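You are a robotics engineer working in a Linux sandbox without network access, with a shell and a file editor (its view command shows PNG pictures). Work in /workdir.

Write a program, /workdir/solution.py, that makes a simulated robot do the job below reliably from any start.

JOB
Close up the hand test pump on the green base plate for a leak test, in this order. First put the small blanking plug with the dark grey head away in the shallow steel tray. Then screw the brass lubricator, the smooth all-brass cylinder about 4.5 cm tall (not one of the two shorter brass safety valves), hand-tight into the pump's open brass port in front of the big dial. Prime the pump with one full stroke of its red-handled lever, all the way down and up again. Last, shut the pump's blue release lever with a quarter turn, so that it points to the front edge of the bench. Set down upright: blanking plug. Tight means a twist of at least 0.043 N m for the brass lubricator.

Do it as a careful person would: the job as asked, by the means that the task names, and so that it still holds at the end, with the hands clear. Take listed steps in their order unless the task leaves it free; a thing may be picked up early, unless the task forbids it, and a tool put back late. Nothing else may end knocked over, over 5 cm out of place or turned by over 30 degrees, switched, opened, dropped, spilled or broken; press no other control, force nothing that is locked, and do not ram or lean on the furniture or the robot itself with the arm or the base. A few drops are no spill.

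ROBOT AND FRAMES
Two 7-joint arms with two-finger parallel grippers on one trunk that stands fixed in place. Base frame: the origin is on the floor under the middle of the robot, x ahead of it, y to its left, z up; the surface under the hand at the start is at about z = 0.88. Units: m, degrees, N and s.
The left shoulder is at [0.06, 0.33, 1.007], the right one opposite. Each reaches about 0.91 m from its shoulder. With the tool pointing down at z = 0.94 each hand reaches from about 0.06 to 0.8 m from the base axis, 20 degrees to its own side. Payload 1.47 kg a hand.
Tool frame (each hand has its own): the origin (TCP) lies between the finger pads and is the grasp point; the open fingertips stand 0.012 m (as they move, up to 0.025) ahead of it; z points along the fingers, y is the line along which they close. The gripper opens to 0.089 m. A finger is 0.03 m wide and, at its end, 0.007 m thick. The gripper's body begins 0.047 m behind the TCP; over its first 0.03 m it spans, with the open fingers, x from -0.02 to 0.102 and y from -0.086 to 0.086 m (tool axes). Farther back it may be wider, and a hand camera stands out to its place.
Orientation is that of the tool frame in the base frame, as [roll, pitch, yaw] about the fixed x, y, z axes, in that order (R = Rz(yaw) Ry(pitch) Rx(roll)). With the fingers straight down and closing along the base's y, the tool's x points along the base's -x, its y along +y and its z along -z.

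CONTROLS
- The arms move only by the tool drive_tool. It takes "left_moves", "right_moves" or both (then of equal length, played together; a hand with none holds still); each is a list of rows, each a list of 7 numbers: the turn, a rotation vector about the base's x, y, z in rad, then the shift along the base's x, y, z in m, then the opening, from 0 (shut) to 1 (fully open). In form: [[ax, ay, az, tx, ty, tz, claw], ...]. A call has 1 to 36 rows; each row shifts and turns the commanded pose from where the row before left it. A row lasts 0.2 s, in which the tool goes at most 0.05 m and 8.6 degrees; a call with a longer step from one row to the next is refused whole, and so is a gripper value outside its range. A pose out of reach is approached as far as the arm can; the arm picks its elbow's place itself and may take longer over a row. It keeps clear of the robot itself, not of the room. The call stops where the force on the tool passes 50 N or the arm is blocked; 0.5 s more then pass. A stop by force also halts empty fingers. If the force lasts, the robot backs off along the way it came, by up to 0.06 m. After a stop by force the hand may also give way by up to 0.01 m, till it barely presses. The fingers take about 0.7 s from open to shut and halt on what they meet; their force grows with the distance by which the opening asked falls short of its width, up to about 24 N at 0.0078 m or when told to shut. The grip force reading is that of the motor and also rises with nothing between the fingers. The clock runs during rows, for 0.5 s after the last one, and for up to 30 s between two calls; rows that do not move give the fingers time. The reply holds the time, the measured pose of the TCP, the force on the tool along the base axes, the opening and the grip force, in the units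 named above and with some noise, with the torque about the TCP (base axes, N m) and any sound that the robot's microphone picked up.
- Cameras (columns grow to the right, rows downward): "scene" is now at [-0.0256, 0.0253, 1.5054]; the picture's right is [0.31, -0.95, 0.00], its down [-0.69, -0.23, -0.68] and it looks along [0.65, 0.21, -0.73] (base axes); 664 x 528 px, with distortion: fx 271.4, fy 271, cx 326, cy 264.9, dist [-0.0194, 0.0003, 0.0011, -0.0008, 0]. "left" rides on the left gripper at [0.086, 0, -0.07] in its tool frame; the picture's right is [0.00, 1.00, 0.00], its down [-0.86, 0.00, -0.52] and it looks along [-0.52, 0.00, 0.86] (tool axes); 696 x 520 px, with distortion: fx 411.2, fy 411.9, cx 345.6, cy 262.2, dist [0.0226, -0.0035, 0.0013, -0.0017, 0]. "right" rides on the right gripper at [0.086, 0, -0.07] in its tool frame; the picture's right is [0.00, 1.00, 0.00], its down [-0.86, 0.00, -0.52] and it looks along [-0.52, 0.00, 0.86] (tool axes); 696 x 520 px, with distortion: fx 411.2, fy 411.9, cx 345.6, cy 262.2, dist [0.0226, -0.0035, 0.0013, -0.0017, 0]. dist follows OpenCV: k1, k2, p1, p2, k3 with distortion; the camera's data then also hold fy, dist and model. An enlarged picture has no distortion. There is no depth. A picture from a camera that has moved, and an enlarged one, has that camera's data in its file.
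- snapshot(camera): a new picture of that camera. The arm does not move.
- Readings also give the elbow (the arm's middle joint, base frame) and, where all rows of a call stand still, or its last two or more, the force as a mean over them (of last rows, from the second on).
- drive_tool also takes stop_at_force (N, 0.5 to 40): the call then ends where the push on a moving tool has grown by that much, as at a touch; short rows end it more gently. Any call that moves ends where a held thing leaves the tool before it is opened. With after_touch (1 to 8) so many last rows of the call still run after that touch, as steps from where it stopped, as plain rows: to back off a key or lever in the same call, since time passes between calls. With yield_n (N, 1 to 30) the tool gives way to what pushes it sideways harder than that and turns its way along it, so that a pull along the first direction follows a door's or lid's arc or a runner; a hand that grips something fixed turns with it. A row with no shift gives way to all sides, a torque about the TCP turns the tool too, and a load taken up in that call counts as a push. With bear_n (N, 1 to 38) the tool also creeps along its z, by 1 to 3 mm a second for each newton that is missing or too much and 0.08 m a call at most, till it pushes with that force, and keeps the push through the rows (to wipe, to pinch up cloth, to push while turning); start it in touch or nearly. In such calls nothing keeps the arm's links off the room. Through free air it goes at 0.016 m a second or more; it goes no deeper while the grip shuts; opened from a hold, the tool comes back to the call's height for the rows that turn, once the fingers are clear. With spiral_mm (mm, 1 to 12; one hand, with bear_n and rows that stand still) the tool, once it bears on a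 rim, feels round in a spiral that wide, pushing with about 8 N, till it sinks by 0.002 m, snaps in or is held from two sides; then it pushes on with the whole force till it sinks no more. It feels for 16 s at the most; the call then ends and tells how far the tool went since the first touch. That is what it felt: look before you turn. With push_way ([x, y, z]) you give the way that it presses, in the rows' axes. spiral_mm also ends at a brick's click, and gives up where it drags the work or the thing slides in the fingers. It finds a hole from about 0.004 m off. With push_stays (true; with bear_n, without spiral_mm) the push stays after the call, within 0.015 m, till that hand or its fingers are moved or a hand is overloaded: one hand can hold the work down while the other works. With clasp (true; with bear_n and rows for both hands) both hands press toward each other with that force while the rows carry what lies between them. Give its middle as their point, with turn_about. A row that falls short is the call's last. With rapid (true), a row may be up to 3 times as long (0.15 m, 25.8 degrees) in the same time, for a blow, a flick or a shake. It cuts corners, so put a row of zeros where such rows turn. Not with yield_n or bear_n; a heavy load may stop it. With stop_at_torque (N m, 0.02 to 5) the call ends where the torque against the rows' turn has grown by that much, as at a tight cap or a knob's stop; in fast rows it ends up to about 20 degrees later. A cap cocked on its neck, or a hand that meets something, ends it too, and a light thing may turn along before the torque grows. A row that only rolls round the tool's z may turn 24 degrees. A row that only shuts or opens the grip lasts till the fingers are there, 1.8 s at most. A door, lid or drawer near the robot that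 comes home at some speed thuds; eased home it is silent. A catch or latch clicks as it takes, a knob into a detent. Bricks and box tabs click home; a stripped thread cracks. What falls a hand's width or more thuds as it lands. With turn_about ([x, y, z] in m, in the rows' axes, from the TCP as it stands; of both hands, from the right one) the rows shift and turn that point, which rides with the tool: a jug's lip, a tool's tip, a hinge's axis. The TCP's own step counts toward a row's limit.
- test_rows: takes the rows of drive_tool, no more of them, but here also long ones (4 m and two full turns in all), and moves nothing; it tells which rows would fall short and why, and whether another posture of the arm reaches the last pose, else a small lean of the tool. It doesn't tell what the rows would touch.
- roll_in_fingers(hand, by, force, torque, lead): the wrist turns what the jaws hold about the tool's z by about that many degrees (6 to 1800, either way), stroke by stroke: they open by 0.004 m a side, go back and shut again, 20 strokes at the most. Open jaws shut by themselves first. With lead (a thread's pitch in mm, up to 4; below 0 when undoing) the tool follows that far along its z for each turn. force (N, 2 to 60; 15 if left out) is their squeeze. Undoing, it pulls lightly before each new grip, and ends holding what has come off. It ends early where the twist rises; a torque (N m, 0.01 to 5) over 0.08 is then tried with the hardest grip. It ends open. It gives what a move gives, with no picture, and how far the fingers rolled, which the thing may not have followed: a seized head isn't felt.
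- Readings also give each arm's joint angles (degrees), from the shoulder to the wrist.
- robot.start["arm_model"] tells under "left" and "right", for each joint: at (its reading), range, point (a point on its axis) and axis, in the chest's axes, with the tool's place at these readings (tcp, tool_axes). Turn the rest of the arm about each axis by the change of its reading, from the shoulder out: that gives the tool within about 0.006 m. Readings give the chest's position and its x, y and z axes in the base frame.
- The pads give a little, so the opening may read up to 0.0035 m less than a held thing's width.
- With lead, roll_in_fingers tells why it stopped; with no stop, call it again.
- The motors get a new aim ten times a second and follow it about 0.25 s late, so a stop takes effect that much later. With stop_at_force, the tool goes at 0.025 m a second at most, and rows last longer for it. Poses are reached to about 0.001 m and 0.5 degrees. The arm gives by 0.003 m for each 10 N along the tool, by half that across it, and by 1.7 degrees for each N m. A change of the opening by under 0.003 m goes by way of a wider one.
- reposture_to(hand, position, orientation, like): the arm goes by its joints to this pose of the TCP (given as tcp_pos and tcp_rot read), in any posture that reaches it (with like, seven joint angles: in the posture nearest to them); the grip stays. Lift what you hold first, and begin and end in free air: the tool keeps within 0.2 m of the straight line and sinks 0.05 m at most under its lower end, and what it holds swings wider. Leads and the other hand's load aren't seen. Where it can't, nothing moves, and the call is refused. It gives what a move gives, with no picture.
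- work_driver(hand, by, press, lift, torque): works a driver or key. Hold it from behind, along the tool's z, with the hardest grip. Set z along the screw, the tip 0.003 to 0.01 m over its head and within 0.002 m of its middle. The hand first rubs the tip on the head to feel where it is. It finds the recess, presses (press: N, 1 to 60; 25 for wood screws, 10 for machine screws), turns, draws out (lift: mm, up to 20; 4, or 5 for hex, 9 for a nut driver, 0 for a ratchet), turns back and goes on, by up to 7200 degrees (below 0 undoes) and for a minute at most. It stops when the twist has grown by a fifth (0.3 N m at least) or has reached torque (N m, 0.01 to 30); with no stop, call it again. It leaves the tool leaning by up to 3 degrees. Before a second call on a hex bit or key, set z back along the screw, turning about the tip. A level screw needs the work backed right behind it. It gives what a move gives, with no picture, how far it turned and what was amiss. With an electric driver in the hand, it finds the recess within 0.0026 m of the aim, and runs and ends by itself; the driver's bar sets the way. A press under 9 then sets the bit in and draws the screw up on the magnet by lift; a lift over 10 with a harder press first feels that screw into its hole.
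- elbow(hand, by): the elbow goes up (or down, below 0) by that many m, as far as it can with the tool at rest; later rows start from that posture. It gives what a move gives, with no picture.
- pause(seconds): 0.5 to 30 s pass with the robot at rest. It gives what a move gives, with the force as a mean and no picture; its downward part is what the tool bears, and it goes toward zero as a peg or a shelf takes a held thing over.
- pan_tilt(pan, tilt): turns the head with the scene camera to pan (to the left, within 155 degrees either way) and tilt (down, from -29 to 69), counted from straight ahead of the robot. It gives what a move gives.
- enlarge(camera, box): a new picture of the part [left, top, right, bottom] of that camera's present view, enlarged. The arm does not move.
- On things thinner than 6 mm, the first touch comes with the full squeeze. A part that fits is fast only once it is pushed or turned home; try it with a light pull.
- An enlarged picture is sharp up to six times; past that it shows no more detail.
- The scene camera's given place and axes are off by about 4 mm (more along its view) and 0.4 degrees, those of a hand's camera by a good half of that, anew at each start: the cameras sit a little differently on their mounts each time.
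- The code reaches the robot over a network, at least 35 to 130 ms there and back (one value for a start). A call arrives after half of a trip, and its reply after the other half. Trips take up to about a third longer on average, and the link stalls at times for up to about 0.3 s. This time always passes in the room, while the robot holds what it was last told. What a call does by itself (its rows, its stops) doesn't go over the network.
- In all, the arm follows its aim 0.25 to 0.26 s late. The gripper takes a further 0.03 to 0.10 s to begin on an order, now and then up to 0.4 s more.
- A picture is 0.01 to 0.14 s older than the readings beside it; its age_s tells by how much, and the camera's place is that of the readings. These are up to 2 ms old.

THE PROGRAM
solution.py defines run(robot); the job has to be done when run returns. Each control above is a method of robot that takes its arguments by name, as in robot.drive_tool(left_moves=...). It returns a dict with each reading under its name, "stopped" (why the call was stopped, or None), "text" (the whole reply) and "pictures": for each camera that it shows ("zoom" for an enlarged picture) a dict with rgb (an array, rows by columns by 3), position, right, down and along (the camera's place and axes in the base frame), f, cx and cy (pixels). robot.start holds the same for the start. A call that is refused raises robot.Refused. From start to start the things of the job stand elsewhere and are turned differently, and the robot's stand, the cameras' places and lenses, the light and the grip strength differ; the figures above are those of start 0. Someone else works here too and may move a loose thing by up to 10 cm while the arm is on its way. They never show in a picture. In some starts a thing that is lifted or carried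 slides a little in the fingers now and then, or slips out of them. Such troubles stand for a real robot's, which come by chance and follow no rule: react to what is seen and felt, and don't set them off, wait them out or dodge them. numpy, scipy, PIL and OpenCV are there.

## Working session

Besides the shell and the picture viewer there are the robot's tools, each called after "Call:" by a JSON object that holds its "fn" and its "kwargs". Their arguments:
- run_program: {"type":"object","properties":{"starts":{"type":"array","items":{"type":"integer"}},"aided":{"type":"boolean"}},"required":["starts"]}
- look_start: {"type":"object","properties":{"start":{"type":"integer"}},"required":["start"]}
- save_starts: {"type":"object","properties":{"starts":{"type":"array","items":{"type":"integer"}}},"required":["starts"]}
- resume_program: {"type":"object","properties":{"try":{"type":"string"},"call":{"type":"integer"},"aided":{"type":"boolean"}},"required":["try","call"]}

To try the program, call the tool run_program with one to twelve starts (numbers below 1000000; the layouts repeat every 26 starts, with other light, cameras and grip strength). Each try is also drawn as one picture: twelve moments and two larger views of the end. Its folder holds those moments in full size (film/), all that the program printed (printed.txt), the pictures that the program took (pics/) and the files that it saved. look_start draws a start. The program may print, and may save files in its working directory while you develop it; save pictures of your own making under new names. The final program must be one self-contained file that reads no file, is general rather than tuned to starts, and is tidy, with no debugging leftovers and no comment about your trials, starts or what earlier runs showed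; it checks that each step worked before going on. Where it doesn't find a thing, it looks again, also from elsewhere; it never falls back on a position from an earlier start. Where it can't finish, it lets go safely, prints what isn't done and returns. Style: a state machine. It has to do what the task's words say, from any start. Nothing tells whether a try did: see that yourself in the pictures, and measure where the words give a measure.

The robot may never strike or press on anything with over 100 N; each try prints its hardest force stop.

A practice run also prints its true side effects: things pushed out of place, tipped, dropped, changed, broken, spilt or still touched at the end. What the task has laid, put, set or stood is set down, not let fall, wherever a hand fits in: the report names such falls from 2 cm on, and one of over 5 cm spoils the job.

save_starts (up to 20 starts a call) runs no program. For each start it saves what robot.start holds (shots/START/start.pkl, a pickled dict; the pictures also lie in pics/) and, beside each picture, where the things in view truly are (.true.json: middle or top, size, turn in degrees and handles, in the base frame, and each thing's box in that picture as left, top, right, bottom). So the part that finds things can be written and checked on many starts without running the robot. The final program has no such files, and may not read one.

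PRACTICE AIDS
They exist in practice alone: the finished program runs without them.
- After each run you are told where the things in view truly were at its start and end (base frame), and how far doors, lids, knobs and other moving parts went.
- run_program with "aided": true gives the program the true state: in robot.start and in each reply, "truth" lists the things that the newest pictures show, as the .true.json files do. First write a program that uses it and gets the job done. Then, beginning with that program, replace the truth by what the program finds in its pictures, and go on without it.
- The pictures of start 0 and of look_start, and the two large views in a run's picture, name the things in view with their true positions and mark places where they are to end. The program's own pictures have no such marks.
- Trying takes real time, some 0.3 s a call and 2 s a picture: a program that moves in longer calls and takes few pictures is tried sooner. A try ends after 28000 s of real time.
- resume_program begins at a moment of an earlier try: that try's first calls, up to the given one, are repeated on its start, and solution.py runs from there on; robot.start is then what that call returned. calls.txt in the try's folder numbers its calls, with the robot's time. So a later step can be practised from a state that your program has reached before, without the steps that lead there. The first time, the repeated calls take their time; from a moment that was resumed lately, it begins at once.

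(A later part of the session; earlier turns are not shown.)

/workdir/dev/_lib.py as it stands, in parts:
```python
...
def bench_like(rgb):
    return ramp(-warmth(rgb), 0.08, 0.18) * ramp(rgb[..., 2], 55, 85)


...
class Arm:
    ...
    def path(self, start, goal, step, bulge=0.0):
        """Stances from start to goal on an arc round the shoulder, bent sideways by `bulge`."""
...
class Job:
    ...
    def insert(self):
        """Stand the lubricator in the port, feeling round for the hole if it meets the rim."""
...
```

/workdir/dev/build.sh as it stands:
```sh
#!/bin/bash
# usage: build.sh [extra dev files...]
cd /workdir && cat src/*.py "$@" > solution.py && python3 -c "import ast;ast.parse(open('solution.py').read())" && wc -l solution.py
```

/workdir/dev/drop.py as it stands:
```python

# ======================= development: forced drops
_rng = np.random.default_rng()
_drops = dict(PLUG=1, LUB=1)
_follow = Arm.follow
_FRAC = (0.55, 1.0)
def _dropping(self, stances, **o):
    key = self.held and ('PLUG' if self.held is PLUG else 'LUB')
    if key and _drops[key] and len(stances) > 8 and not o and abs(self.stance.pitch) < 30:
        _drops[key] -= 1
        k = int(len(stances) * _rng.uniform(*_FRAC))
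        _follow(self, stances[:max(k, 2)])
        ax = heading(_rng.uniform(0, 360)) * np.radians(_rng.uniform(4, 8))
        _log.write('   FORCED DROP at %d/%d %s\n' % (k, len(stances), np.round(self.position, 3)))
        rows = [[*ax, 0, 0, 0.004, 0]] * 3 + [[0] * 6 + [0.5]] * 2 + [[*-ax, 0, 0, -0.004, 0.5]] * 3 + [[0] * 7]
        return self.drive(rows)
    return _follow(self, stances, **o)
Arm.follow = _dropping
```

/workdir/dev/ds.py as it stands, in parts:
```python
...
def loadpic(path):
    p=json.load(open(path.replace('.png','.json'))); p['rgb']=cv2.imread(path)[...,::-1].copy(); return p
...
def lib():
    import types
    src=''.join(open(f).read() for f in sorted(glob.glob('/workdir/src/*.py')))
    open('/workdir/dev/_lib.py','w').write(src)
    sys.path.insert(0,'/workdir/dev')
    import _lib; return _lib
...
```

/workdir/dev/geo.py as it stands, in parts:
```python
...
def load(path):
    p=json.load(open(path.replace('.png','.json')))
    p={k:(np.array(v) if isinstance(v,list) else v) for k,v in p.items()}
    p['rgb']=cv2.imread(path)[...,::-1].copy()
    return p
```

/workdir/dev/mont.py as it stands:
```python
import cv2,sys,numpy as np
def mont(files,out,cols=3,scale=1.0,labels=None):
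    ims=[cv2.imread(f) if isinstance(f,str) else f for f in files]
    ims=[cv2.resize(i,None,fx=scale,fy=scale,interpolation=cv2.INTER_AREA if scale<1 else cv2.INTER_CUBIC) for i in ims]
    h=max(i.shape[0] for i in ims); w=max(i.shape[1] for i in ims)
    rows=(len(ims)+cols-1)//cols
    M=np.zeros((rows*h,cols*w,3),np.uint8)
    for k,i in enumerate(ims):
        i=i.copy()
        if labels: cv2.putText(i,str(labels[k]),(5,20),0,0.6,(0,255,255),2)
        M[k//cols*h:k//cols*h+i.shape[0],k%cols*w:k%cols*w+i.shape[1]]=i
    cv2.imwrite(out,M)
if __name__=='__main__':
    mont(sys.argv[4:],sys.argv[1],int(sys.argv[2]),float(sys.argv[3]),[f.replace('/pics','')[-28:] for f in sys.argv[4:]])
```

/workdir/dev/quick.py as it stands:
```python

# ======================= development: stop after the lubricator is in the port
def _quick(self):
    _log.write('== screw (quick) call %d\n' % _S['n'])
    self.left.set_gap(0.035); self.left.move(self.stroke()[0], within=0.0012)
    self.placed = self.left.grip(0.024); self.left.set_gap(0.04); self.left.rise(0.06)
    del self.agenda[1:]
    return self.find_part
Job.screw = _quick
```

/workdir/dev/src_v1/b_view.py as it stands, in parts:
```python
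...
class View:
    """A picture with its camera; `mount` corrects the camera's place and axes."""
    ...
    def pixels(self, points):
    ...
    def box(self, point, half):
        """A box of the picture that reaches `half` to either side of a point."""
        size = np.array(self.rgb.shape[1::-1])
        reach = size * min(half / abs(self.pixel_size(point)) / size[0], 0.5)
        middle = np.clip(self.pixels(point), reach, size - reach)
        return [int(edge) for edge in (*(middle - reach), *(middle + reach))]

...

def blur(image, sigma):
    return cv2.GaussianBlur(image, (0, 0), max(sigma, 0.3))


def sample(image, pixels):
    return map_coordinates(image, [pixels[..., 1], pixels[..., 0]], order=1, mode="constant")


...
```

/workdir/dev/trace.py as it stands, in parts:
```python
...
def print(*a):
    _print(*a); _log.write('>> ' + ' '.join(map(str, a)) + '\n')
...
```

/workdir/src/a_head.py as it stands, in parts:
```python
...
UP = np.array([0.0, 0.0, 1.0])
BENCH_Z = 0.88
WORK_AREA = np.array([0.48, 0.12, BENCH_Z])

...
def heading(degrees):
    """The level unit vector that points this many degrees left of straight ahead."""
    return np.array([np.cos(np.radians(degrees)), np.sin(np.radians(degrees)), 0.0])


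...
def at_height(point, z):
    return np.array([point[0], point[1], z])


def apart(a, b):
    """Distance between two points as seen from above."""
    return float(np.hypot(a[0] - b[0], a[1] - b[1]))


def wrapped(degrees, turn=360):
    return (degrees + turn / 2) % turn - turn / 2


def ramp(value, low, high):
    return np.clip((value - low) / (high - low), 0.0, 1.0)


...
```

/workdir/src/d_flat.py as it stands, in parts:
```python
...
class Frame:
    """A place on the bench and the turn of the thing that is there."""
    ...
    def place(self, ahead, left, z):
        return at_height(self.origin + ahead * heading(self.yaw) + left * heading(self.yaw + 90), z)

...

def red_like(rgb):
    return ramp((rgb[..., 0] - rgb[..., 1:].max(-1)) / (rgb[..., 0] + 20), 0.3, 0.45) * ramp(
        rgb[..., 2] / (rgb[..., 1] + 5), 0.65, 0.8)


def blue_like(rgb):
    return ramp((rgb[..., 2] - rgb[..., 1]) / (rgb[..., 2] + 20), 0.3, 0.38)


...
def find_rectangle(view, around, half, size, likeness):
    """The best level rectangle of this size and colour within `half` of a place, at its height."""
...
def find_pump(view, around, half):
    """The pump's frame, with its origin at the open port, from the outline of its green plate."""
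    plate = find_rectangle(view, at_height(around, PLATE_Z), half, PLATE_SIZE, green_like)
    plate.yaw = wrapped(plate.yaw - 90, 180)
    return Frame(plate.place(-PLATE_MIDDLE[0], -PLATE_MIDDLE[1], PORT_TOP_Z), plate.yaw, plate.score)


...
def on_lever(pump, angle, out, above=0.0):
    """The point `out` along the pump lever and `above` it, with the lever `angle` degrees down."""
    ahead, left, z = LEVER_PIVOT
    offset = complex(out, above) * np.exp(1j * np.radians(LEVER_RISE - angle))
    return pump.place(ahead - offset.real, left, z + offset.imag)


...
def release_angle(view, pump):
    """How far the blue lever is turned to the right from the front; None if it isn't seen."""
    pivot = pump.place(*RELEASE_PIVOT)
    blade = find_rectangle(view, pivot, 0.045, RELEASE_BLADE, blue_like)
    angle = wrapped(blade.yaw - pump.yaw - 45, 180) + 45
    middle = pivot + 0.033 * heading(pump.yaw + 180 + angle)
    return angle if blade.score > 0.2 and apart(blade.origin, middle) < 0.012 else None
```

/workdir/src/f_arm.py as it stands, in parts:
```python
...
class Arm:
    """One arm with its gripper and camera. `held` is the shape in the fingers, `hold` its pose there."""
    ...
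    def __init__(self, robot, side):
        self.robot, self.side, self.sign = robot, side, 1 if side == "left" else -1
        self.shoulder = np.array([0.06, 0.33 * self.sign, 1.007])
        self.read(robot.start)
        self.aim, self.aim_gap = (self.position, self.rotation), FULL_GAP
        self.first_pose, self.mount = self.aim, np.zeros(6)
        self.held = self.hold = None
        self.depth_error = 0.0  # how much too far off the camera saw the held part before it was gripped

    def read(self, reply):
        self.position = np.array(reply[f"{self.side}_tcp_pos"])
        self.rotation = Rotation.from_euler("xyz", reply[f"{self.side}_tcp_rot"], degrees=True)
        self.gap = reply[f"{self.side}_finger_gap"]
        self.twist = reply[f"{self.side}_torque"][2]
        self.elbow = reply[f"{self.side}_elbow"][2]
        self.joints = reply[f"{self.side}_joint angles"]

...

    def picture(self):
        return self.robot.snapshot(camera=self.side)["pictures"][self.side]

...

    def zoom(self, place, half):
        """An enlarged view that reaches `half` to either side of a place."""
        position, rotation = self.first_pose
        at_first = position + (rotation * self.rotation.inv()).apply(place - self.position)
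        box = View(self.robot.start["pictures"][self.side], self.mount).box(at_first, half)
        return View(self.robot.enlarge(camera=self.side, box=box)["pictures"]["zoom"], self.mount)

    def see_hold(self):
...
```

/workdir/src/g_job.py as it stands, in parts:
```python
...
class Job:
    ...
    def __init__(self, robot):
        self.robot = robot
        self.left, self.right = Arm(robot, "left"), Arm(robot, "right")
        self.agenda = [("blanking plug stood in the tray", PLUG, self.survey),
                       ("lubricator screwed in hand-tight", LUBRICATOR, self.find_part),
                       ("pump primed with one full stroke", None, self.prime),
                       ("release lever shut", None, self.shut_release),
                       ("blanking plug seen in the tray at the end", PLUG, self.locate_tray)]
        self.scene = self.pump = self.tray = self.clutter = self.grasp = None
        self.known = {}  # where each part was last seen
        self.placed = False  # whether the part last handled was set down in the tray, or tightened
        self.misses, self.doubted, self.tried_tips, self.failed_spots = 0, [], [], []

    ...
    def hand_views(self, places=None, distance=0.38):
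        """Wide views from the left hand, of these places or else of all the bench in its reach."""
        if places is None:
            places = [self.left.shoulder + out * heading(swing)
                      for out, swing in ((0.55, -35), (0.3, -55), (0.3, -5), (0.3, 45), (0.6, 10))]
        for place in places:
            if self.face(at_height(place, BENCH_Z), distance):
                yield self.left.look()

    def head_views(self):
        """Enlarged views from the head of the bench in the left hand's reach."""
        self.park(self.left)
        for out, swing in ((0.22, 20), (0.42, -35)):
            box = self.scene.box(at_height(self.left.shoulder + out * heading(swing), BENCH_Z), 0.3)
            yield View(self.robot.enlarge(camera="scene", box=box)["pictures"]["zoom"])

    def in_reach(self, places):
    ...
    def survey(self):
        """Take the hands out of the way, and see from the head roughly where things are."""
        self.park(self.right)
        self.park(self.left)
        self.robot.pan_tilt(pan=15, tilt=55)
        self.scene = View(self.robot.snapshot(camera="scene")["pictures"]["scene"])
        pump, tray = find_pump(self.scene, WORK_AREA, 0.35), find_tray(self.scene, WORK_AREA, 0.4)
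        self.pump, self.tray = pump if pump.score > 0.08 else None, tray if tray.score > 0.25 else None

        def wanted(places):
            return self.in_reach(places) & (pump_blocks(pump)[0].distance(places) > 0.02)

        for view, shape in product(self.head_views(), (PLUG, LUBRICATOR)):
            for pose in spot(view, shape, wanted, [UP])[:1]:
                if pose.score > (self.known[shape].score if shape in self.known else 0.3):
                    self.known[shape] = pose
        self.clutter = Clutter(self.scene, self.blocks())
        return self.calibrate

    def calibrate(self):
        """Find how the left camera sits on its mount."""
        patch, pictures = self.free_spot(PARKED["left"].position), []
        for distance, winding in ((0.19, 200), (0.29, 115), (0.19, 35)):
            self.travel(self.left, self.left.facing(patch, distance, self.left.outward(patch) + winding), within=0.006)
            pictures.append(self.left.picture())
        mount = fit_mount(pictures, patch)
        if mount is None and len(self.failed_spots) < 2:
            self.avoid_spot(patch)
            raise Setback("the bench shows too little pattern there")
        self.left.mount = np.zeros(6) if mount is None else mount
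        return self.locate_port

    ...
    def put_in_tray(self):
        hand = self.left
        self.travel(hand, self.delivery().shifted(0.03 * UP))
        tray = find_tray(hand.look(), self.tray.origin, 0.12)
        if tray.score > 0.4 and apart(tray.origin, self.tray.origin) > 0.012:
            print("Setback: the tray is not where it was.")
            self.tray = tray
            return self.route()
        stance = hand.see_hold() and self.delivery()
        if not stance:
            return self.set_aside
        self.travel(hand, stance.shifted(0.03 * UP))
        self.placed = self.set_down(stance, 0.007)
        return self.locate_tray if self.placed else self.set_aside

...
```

```bash
cd /workdir; cat > dev/t_expo.py <<'E'
import sys,glob,re,numpy as np
sys.path.insert(0,'dev'); from ds import *
L=lib(); np.set_printoptions(precision=2,suppress=True,linewidth=220)
for d in sorted(glob.glob('runs/01[78]_*')):
  for cam in ('left','right','scene'):
    out=[]
    for f in sorted(glob.glob(d+f'/pics/*_{cam}.png'))[:7]:
        im=loadpic(f)['rgb'][::4,::4].astype(np.float32); m=L.bench_like(im)>0.5; b=np.median(im[m],0)
        out.append('%3d %.2f %.2f'%(b[1],b[0]/b[1],b[2]/b[1]))
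    print(d[5:].ljust(12),cam[0],' | '.join(out))
E
python3 dev/t_expo.py
```

```text
017_start1   l 119 0.71 1.55 | 120 0.75 1.49 | 111 0.76 1.49 | 117 0.72 1.54 |  87 0.68 1.60 |  91 0.69 1.57 |  85 0.67 1.60
017_start1   r 115 0.69 1.44 | 101 0.67 1.47 |  95 0.67 1.46 |  83 0.67 1.47 |  84 0.69 1.48
017_start1   s  93 0.67 1.51 |  92 0.65 1.51
017_start10  l 123 0.75 1.44 | 124 0.75 1.43 | 117 0.77 1.42 | 124 0.76 1.42 | 117 0.74 1.45 | 100 0.73 1.47 | 112 0.74 1.46
017_start10  r 110 0.70 1.42 |  98 0.68 1.45 | 105 0.69 1.45 |  88 0.67 1.48 |  97 0.67 1.46
017_start10  s  91 0.68 1.47 |  89 0.64 1.51
017_start11  l 109 0.68 1.43 | 117 0.72 1.39 | 118 0.72 1.39 | 111 0.69 1.42 |  95 0.65 1.49 |  85 0.67 1.46 |  90 0.64 1.49
017_start11  r 101 0.66 1.45 |  82 0.67 1.45 |  86 0.67 1.45 |  78 0.65 1.49 |  84 0.65 1.48
017_start11  s  90 0.62 1.54 |  90 0.62 1.53
017_start3   l 119 0.74 1.36 | 116 0.74 1.39 | 131 0.75 1.35 | 116 0.74 1.36 | 119 0.73 1.37 | 101 0.71 1.40 | 112 0.73 1.38
017_start3   r 115 0.71 1.40 |  99 0.70 1.43 | 109 0.69 1.43 |  97 0.68 1.45 |  93 0.69 1.45
017_start3   s 118 0.68 1.42 | 120 0.68 1.43
017_start6   l 107 0.69 1.43 | 122 0.72 1.39 | 118 0.72 1.38 | 100 0.70 1.40 | 102 0.69 1.43 | 102 0.70 1.44 | 103 0.69 1.43
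017_start6   r 103 0.70 1.45 | 101 0.69 1.45 | 115 0.70 1.43 |  98 0.68 1.45 |  91 0.68 1.47
017_start6   s  99 0.67 1.44 |  96 0.67 1.48
017_start9   l 125 0.72 1.42 | 130 0.73 1.40 | 106 0.75 1.41 | 112 0.73 1.42 | 106 0.72 1.42 |  84 0.71 1.44 | 108 0.72 1.42
017_start9   r 103 0.72 1.40 |  84 0.69 1.45 |  88 0.69 1.45 |  67 0.67 1.48 |  81 0.68 1.48
017_start9   s 109 0.69 1.44 | 107 0.67 1.44
018_start38  l  78 0.71 1.38 |  90 0.72 1.38 |  73 0.73 1.41 |  78 0.71 1.41 |  74 0.70 1.41 |  75 0.69 1.41 |  68 0.69 1.43
018_start38  r  98 0.74 1.35 |  89 0.73 1.35 |  89 0.74 1.36 |  86 0.76 1.36
018_start38  s  84 0.74 1.38 |  85 0.73 1.38
018_start39  l 124 0.70 1.43 | 149 0.72 1.40 | 129 0.72 1.39 | 130 0.71 1.41 | 117 0.70 1.43 | 118 0.70 1.42 | 120 0.70 1.42
018_start39  r 130 0.75 1.36 |  98 0.73 1.40 |  96 0.74 1.39 |  88 0.72 1.41 |  89 0.71 1.40
018_start39  s  97 0.72 1.36 |  97 0.71 1.36
018_start40  l 118 0.70 1.38 | 128 0.73 1.36 | 115 0.73 1.37 | 105 0.69 1.39 | 107 0.69 1.40 |  90 0.67 1.43 | 102 0.69 1.40
018_start40  r 122 0.73 1.32 |  98 0.71 1.36 | 105 0.71 1.34 |  97 0.72 1.35
018_start40  s  96 0.70 1.39 |  96 0.70 1.41
```

```bash
cd /workdir; python3 - <<'E'
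p='src/b_view.py'; s=open(p).read()
s=s.replace('''def blur(image, sigma):''','''class Camera:
    """One of the robot's cameras. Its colours are balanced on the bench in its first picture."""

    def __init__(self, robot, name):
        self.robot, self.name = robot, name
        self.first, self.mount = robot.start["pictures"][name], np.zeros(6)
        rgb = np.asarray(self.first["rgb"], np.float32)
        bench = rgb[bench_like(rgb) > 0.5]
        self.gain = BENCH_COLOUR / np.median(bench, axis=0) if len(bench) > 1000 else np.ones(3)

    def balanced(self, picture):
        return {**picture, "rgb": np.minimum(picture["rgb"] * self.gain, 255)}

    def picture(self):
        return self.balanced(self.robot.snapshot(camera=self.name)["pictures"][self.name])

    def look(self):
        return View(self.picture(), self.mount)

    def enlarge(self, box):
        return View(self.balanced(self.robot.enlarge(camera=self.name, box=box)["pictures"]["zoom"]), self.mount)


def blur(image, sigma):''')
open(p,'w').write(s)
p='src/a_head.py'; s=open(p).read()
s=s.replace('''BENCH_Z = 0.88
''','''BENCH_Z, BENCH_COLOUR = 0.88, np.array([82, 112, 157])
''')
open(p,'w').write(s)
p='src/f_arm.py'; s=open(p).read()
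s=s.replace('''        self.first_pose, self.mount = self.aim, np.zeros(6)
''','''        self.first_pose, self.camera = self.aim, Camera(robot, side)
''')
a=s.index('    def picture(self):'); b=s.index('    def zoom(self')
s=s[:a]+s[b:]
s=s.replace('''        box = View(self.robot.start["pictures"][self.side], self.mount).box(at_first, half)
        return View(self.robot.enlarge(camera=self.side, box=box)["pictures"]["zoom"], self.mount)
''','''        return self.camera.enlarge(View(self.camera.first, self.camera.mount).box(at_first, half))
''')
open(p,'w').write(s)
p='src/g_job.py'; s=open(p).read()
s=s.replace('''        self.left, self.right = Arm(robot, "left"), Arm(robot, "right")
''','''        self.left, self.right, self.head = Arm(robot, "left"), Arm(robot, "right"), Camera(robot, "scene")
''')
s=s.replace('''            box = self.scene.box(at_height(self.left.shoulder + out * heading(swing), BENCH_Z), 0.3)
            yield View(self.robot.enlarge(camera="scene", box=box)["pictures"]["zoom"])
''','''            yield self.head.enlarge(self.scene.box(at_height(self.left.shoulder + out * heading(swing), BENCH_Z), 0.3))
''')
s=s.replace('View(self.robot.snapshot(camera="scene")["pictures"]["scene"])','self.head.look()')
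s=s.replace('self.left.look()','self.left.camera.look()').replace('hand.look()','hand.camera.look()').replace('self.left.picture()','self.left.camera.picture()').replace('self.left.mount =','self.left.camera.mount =')
open(p,'w').write(s)
p='src/d_flat.py'; s=open(p).read()
old=s[s.index('def red_like'):s.index('def blue_like')]
s=s.replace(old,'''def red_like(rgb):
    return ramp((rgb[..., 0] - rgb[..., 1:].max(-1)) / (rgb[..., 0] + 20), 0.15, 0.3) * ramp(
        rgb[..., 2] / (rgb[..., 1] + 5), 0.55, 0.68)


''')
open(p,'w').write(s)
E
grep -n "\.mount\|\.look()\|\.picture()" src/*.py | cut -c1-140
cat >> dev/ds.py <<'E'
class _R:
    def __init__(s,start): s.start=start
_cams={}
def bview(S,f,cam=None):
    """balanced view of a run's or shot's picture"""
    d=os.path.dirname(f); p=loadpic(f)
    cam=cam or os.path.basename(f)[4:-4]
    if cam=='zoom': cam='scene' if p['position'][2]>1.4 else 'left'
    if (d,cam) not in _cams: _cams[d,cam]=S.Camera(_R({'pictures':{cam:loadpic(d+f'/000_{cam}.png')}}),cam)
    return S.View(_cams[d,cam].balanced(p))
E
cat > dev/t_lever3.py <<'E'
import sys,glob,re,numpy as np
sys.path.insert(0,'dev'); from ds import *
L=lib(); np.set_printoptions(precision=2,suppress=True,linewidth=220)
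def rel(v,pump):
    pivot=pump.place(*L.RELEASE_PIVOT); b=L.find_rectangle(v,pivot,0.045,L.RELEASE_BLADE,L.blue_like)
    a=L.wrapped(b.yaw-pump.yaw-45,180)+45; m=pivot+0.033*L.heading(pump.yaw+180+a)
    c=[b.place(x,y,pivot[2]) for x in np.linspace(-.02,.02,9) for y in (-.003,0,.003)]
    im=v.rgb; q=(im[...,2]-im[...,1])/(im[...,2]+20)
    return 'rel %.0f s%.2f off %.1f q%.2f'%(a,b.score,L.apart(b.origin,m)*1000,np.median(L.sample(q,v.pixels(c))))
def lev(v,pump):
    red,angles=L.red_like(v.rgb),np.arange(-4,34)
    r=lambda a,lo,hi: L.sample(red,v.pixels([L.on_lever(pump,a,o) for o in np.linspace(lo,hi,12)])).mean()
    f=[r(a,.205,.231)-r(a,.231,.257) for a in angles]; return 'lev %d %.2f'%(angles[np.argmax(f)],max(f))
for d in sorted(glob.glob('runs/01[278]_*')):
    fs=sorted(glob.glob(d+'/pics/*_right.png'))[1:]
    out=[]; pump=None
    for k,f in enumerate(fs):
        v=bview(L,f)
        if pump is None:
            pump=L.find_pump(v,np.array([0.6,-0.07,0.88]),0.08); o=pump.origin; pump.origin=np.array([round((o[0]-.545)/.05)*.05+.545, round((o[1]-.015)/.05)*.05+.015,0.908]); pump.yaw=0
        out.append(lev(v,pump) if v.eye[2]>1.18 else rel(v,pump))
    print(d[5:].ljust(12),' | '.join(out))
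out=[]
for s in sorted(int(d.split('/')[1]) for d in glob.glob('shots/*')):
    T={t['name']:t for cam in ('scene','right') for t in json.load(open(f'shots/{s}/pics/000_{cam}.true.json'))['things']} if isinstance(json.load(open(f'shots/{s}/pics/000_scene.true.json')),dict) else {t['name']:t for cam in ('scene','right') for t in json.load(open(f'shots/{s}/pics/000_{cam}.true.json'))}
    pump=L.Frame(L.at_height(T['test port']['centre'],0.908),0); v=bview(L,f'shots/{s}/pics/000_right.png')
    out.append('%4d %s %s'%(s,lev(v,pump),rel(v,pump)))
for i in range(0,len(out),3): print(' || '.join(o.ljust(46) for o in out[i:i+3]))
E
python3 dev/t_lever3.py
```

```text
src/b_view.py:76:        self.first, self.mount = robot.start["pictures"][name], np.zeros(6)
src/b_view.py:88:        return View(self.picture(), self.mount)
src/b_view.py:91:        return View(self.balanced(self.robot.enlarge(camera=self.name, box=box)["pictures"]["zoom"]), self.mount)
src/f_arm.py:224:        return self.camera.enlarge(View(self.camera.first, self.camera.mount).box(at_first, half))
src/g_job.py:95:                yield self.left.camera.look()
src/g_job.py:124:        self.scene = self.head.look()
src/g_job.py:143:            pictures.append(self.left.camera.picture())
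src/g_job.py:148:        self.left.camera.mount = np.zeros(6) if mount is None else mount
src/g_job.py:171:                tray = find_tray(self.left.camera.look(), lead.origin, 0.13)
src/g_job.py:400:        tray = find_tray(hand.camera.look(), self.tray.origin, 0.12)
src/g_job.py:494:            view = hand.camera.look()
012_start1   lev 0 0.92 | lev 0 0.92 | rel 90 s0.68 off 3.3 q0.40 | rel -2 s0.58 off 2.2 q0.42
012_start10  lev 0 0.92 | lev 0 0.92 | rel 90 s0.65 off 2.3 q0.38 | rel -0 s0.48 off 0.8 q0.37
012_start3   lev -1 0.92 | lev -1 0.92 | rel 90 s0.73 off 2.0 q0.40 | rel -0 s0.50 off 0.8 q0.37
012_start6   lev 0 0.92 | lev 0 0.92 | rel 90 s0.72 off 4.2 q0.40 | rel -0 s0.56 off 3.3 q0.40
017_start1   lev 0 0.92 | lev 0 0.92 | rel 90 s0.69 off 3.3 q0.40 | rel -1 s0.57 off 2.9 q0.41
017_start10  lev 0 0.92 | lev 0 0.92 | rel 90 s0.62 off 2.5 q0.38 | rel -0 s0.49 off 1.4 q0.38
017_start11  lev 0 0.92 | lev 0 0.92 | rel 90 s0.73 off 3.3 q0.40 | rel -0 s0.58 off 3.2 q0.42
017_start3   lev -1 0.92 | lev -1 0.92 | rel 90 s0.72 off 1.9 q0.39 | rel -0 s0.48 off 1.6 q0.37
017_start6   lev 0 0.92 | lev 0 0.92 | rel 90 s0.76 off 4.2 q0.41 | rel -0 s0.55 off 3.8 q0.40
017_start9   lev 0 0.92 | lev -1 0.92 | rel 90 s0.67 off 1.6 q0.39 | rel -0 s0.48 off 0.7 q0.39
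018_start38  lev 0 0.92 | lev -1 0.92 | lev -2 0.81
018_start39  lev 0 0.92 | lev 0 0.92 | rel 90 s0.72 off 3.6 q0.41 | rel -0 s0.51 off 3.8 q0.41
018_start40  lev 1 0.92 | lev 0 0.92 | lev -1 0.92
   0 lev 1 0.91 rel 89 s0.63 off 5.1 q0.41     ||    1 lev 1 0.89 rel 91 s0.51 off 1.3 q0.40     ||    2 lev 1 0.90 rel 90 s0.53 off 3.2 q0.40    
   3 lev 0 0.85 rel 90 s0.60 off 2.8 q0.39     ||    4 lev 1 0.91 rel 90 s0.64 off 5.7 q0.42     ||    5 lev 1 0.90 rel 90 s0.56 off 2.1 q0.38    
   6 lev 2 0.84 rel 90 s0.64 off 6.3 q0.40     ||    7 lev 2 0.91 rel 90 s0.64 off 9.3 q0.40     ||    8 lev 1 0.87 rel 88 s0.50 off 1.9 q0.37    
   9 lev 0 0.85 rel 90 s0.53 off 2.8 q0.37     ||   10 lev 0 0.89 rel 90 s0.61 off 3.6 q0.40     ||   11 lev 1 0.89 rel 89 s0.64 off 4.8 q0.40    
  12 lev 1 0.88 rel 90 s0.65 off 4.2 q0.40     ||   13 lev 1 0.89 rel 89 s0.57 off 6.6 q0.41     ||   14 lev 1 0.90 rel 90 s0.63 off 5.4 q0.40    
  15 lev 0 0.83 rel 91 s0.61 off 1.8 q0.39     ||   16 lev 1 0.90 rel 90 s0.67 off 3.1 q0.42     ||   17 lev 1 0.83 rel 90 s0.57 off 6.2 q0.39    
  18 lev 0 0.86 rel 90 s0.61 off 1.0 q0.40     ||   19 lev 1 0.92 rel 90 s0.69 off 5.1 q0.42     ||   20 lev 1 0.85 rel 90 s0.68 off 1.6 q0.41    
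  21 lev 1 0.90 rel 90 s0.69 off 3.5 q0.42     ||   22 lev 1 0.88 rel 88 s0.57 off 3.0 q0.40     ||   23 lev 0 0.86 rel 90 s0.53 off 4.9 q0.39    
  24 lev 1 0.90 rel 89 s0.60 off 6.4 q0.40     ||   25 lev 0 0.85 rel 90 s0.63 off 1.8 q0.39     || 1000 lev 1 0.88 rel 89 s0.55 off 8.0 q0.38    
1001 lev 1 0.91 rel 89 s0.46 off 5.7 q0.39     || 1002 lev 1 0.92 rel 90 s0.66 off 4.3 q0.42     || 1003 lev 1 0.92 rel 90 s0.66 off 6.0 q0.40    
1004 lev 1 0.84 rel 90 s0.69 off 2.3 q0.41     || 1005 lev 2 0.90 rel 90 s0.59 off 7.6 q0.40     || 1006 lev 0 0.92 rel 90 s0.56 off 2.0 q0.40    
1007 lev 1 0.91 rel 90 s0.57 off 6.5 q0.38     || 1008 lev 1 0.90 rel 90 s0.73 off 4.7 q0.42     || 1009 lev 1 0.92 rel 90 s0.71 off 7.2 q0.42    
1010 lev 1 0.89 rel 90 s0.40 off 3.6 q0.35     || 1011 lev 2 0.92 rel 91 s0.59 off 10.5 q0.41    || 1012 lev 2 0.92 rel 90 s0.56 off 7.4 q0.40    
1013 lev 2 0.88 rel 90 s0.36 off 8.5 q0.37     || 1014 lev 1 0.86 rel 90 s0.56 off 4.8 q0.41     || 1015 lev 2 0.88 rel 90 s0.64 off 6.2 q0.39    
1016 lev 2 0.88 rel 89 s0.71 off 6.4 q0.41     || 1017 lev 1 0.86 rel 90 s0.48 off 3.2 q0.37     || 1018 lev 2 0.92 rel 89 s0.61 off 7.1 q0.40    
1019 lev 1 0.91 rel 89 s0.59 off 4.5 q0.40     || 1020 lev 1 0.92 rel 90 s0.62 off 5.2 q0.38     || 1021 lev 2 0.92 rel 89 s0.54 off 9.2 q0.38    
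1022 lev 2 0.92 rel 90 s0.57 off 10.3 q0.38    || 1023 lev 1 0.87 rel 90 s0.62 off 2.4 q0.41     || 1024 lev 1 0.90 rel 90 s0.58 off 4.1 q0.40    
1025 lev 0 0.87 rel 90 s0.40 off 1.2 q0.34     || 1026 lev 2 0.90 rel 89 s0.60 off 13.6 q0.40    || 1027 lev 1 0.88 rel 90 s0.58 off 4.2 q0.40    
1028 lev 1 0.81 rel 89 s0.64 off 4.7 q0.41     || 1029 lev 0 0.87 rel 90 s0.64 off 1.2 q0.39     || 1030 lev 1 0.90 rel 89 s0.60 off 2.9 q0.38    
1031 lev 2 0.85 rel 90 s0.65 off 7.4 q0.42     || 1032 lev 1 0.91 rel 89 s0.28 off 4.5 q0.34     || 1033 lev 1 0.86 rel 90 s0.64 off 6.8 q0.40    
1034 lev 1 0.89 rel 90 s0.58 off 4.6 q0.38     || 1035 lev 0 0.89 rel 90 s0.60 off 1.5 q0.38     || 1036 lev 1 0.85 rel 89 s0.57 off 5.7 q0.40    
1037 lev 1 0.91 rel 90 s0.61 off 5.0 q0.41     || 1038 lev 0 0.90 rel 91 s0.63 off 3.9 q0.40     || 1039 lev 2 0.86 rel 90 s0.62 off 10.3 q0.40   
```

```bash
cd /workdir; sed -i 's/apart(blade.origin, middle) < 0.012/apart(blade.origin, middle) < 0.015/' src/d_flat.py; ls runs/018_start38/pics | grep png | tr '\n' ' '; python3 dev/mont.py view/m.png 4 0.55 $(ls runs/018_start38/pics/*.png | sed -n '11,22p')
```

```text
000_left.png 000_right.png 000_scene.png 005_scene.png 006_zoom.png 007_zoom.png 010_left.png 012_left.png 015_left.png 018_zoom.png 020_left.png 024_zoom.png 033_zoom.png 039_zoom.png 042_left.png 045_zoom.png 052_zoom.png 058_left.png 059_zoom.png 071_left.png 073_zoom.png 076_zoom.png 083_zoom.png 087_zoom.png 191_zoom.png 195_right.png 198_right.png 202_right.png 
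```

View /workdir/view/m.png

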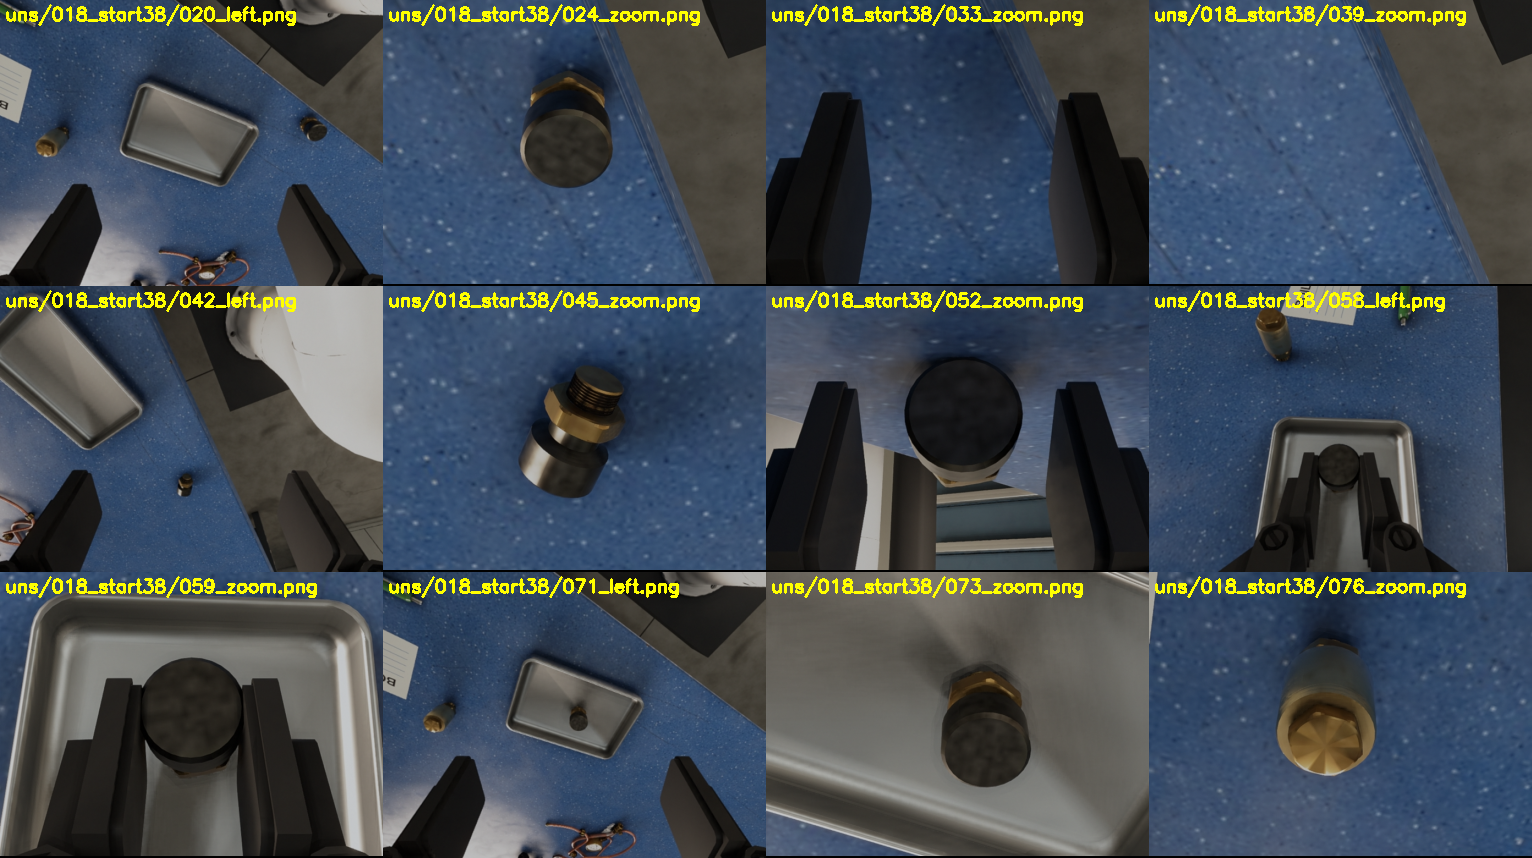

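```bash
cd /workdir; dev/build.sh dev/trace.py dev/drop.py dev/quick.py
```

```text
1692 solution.py
```

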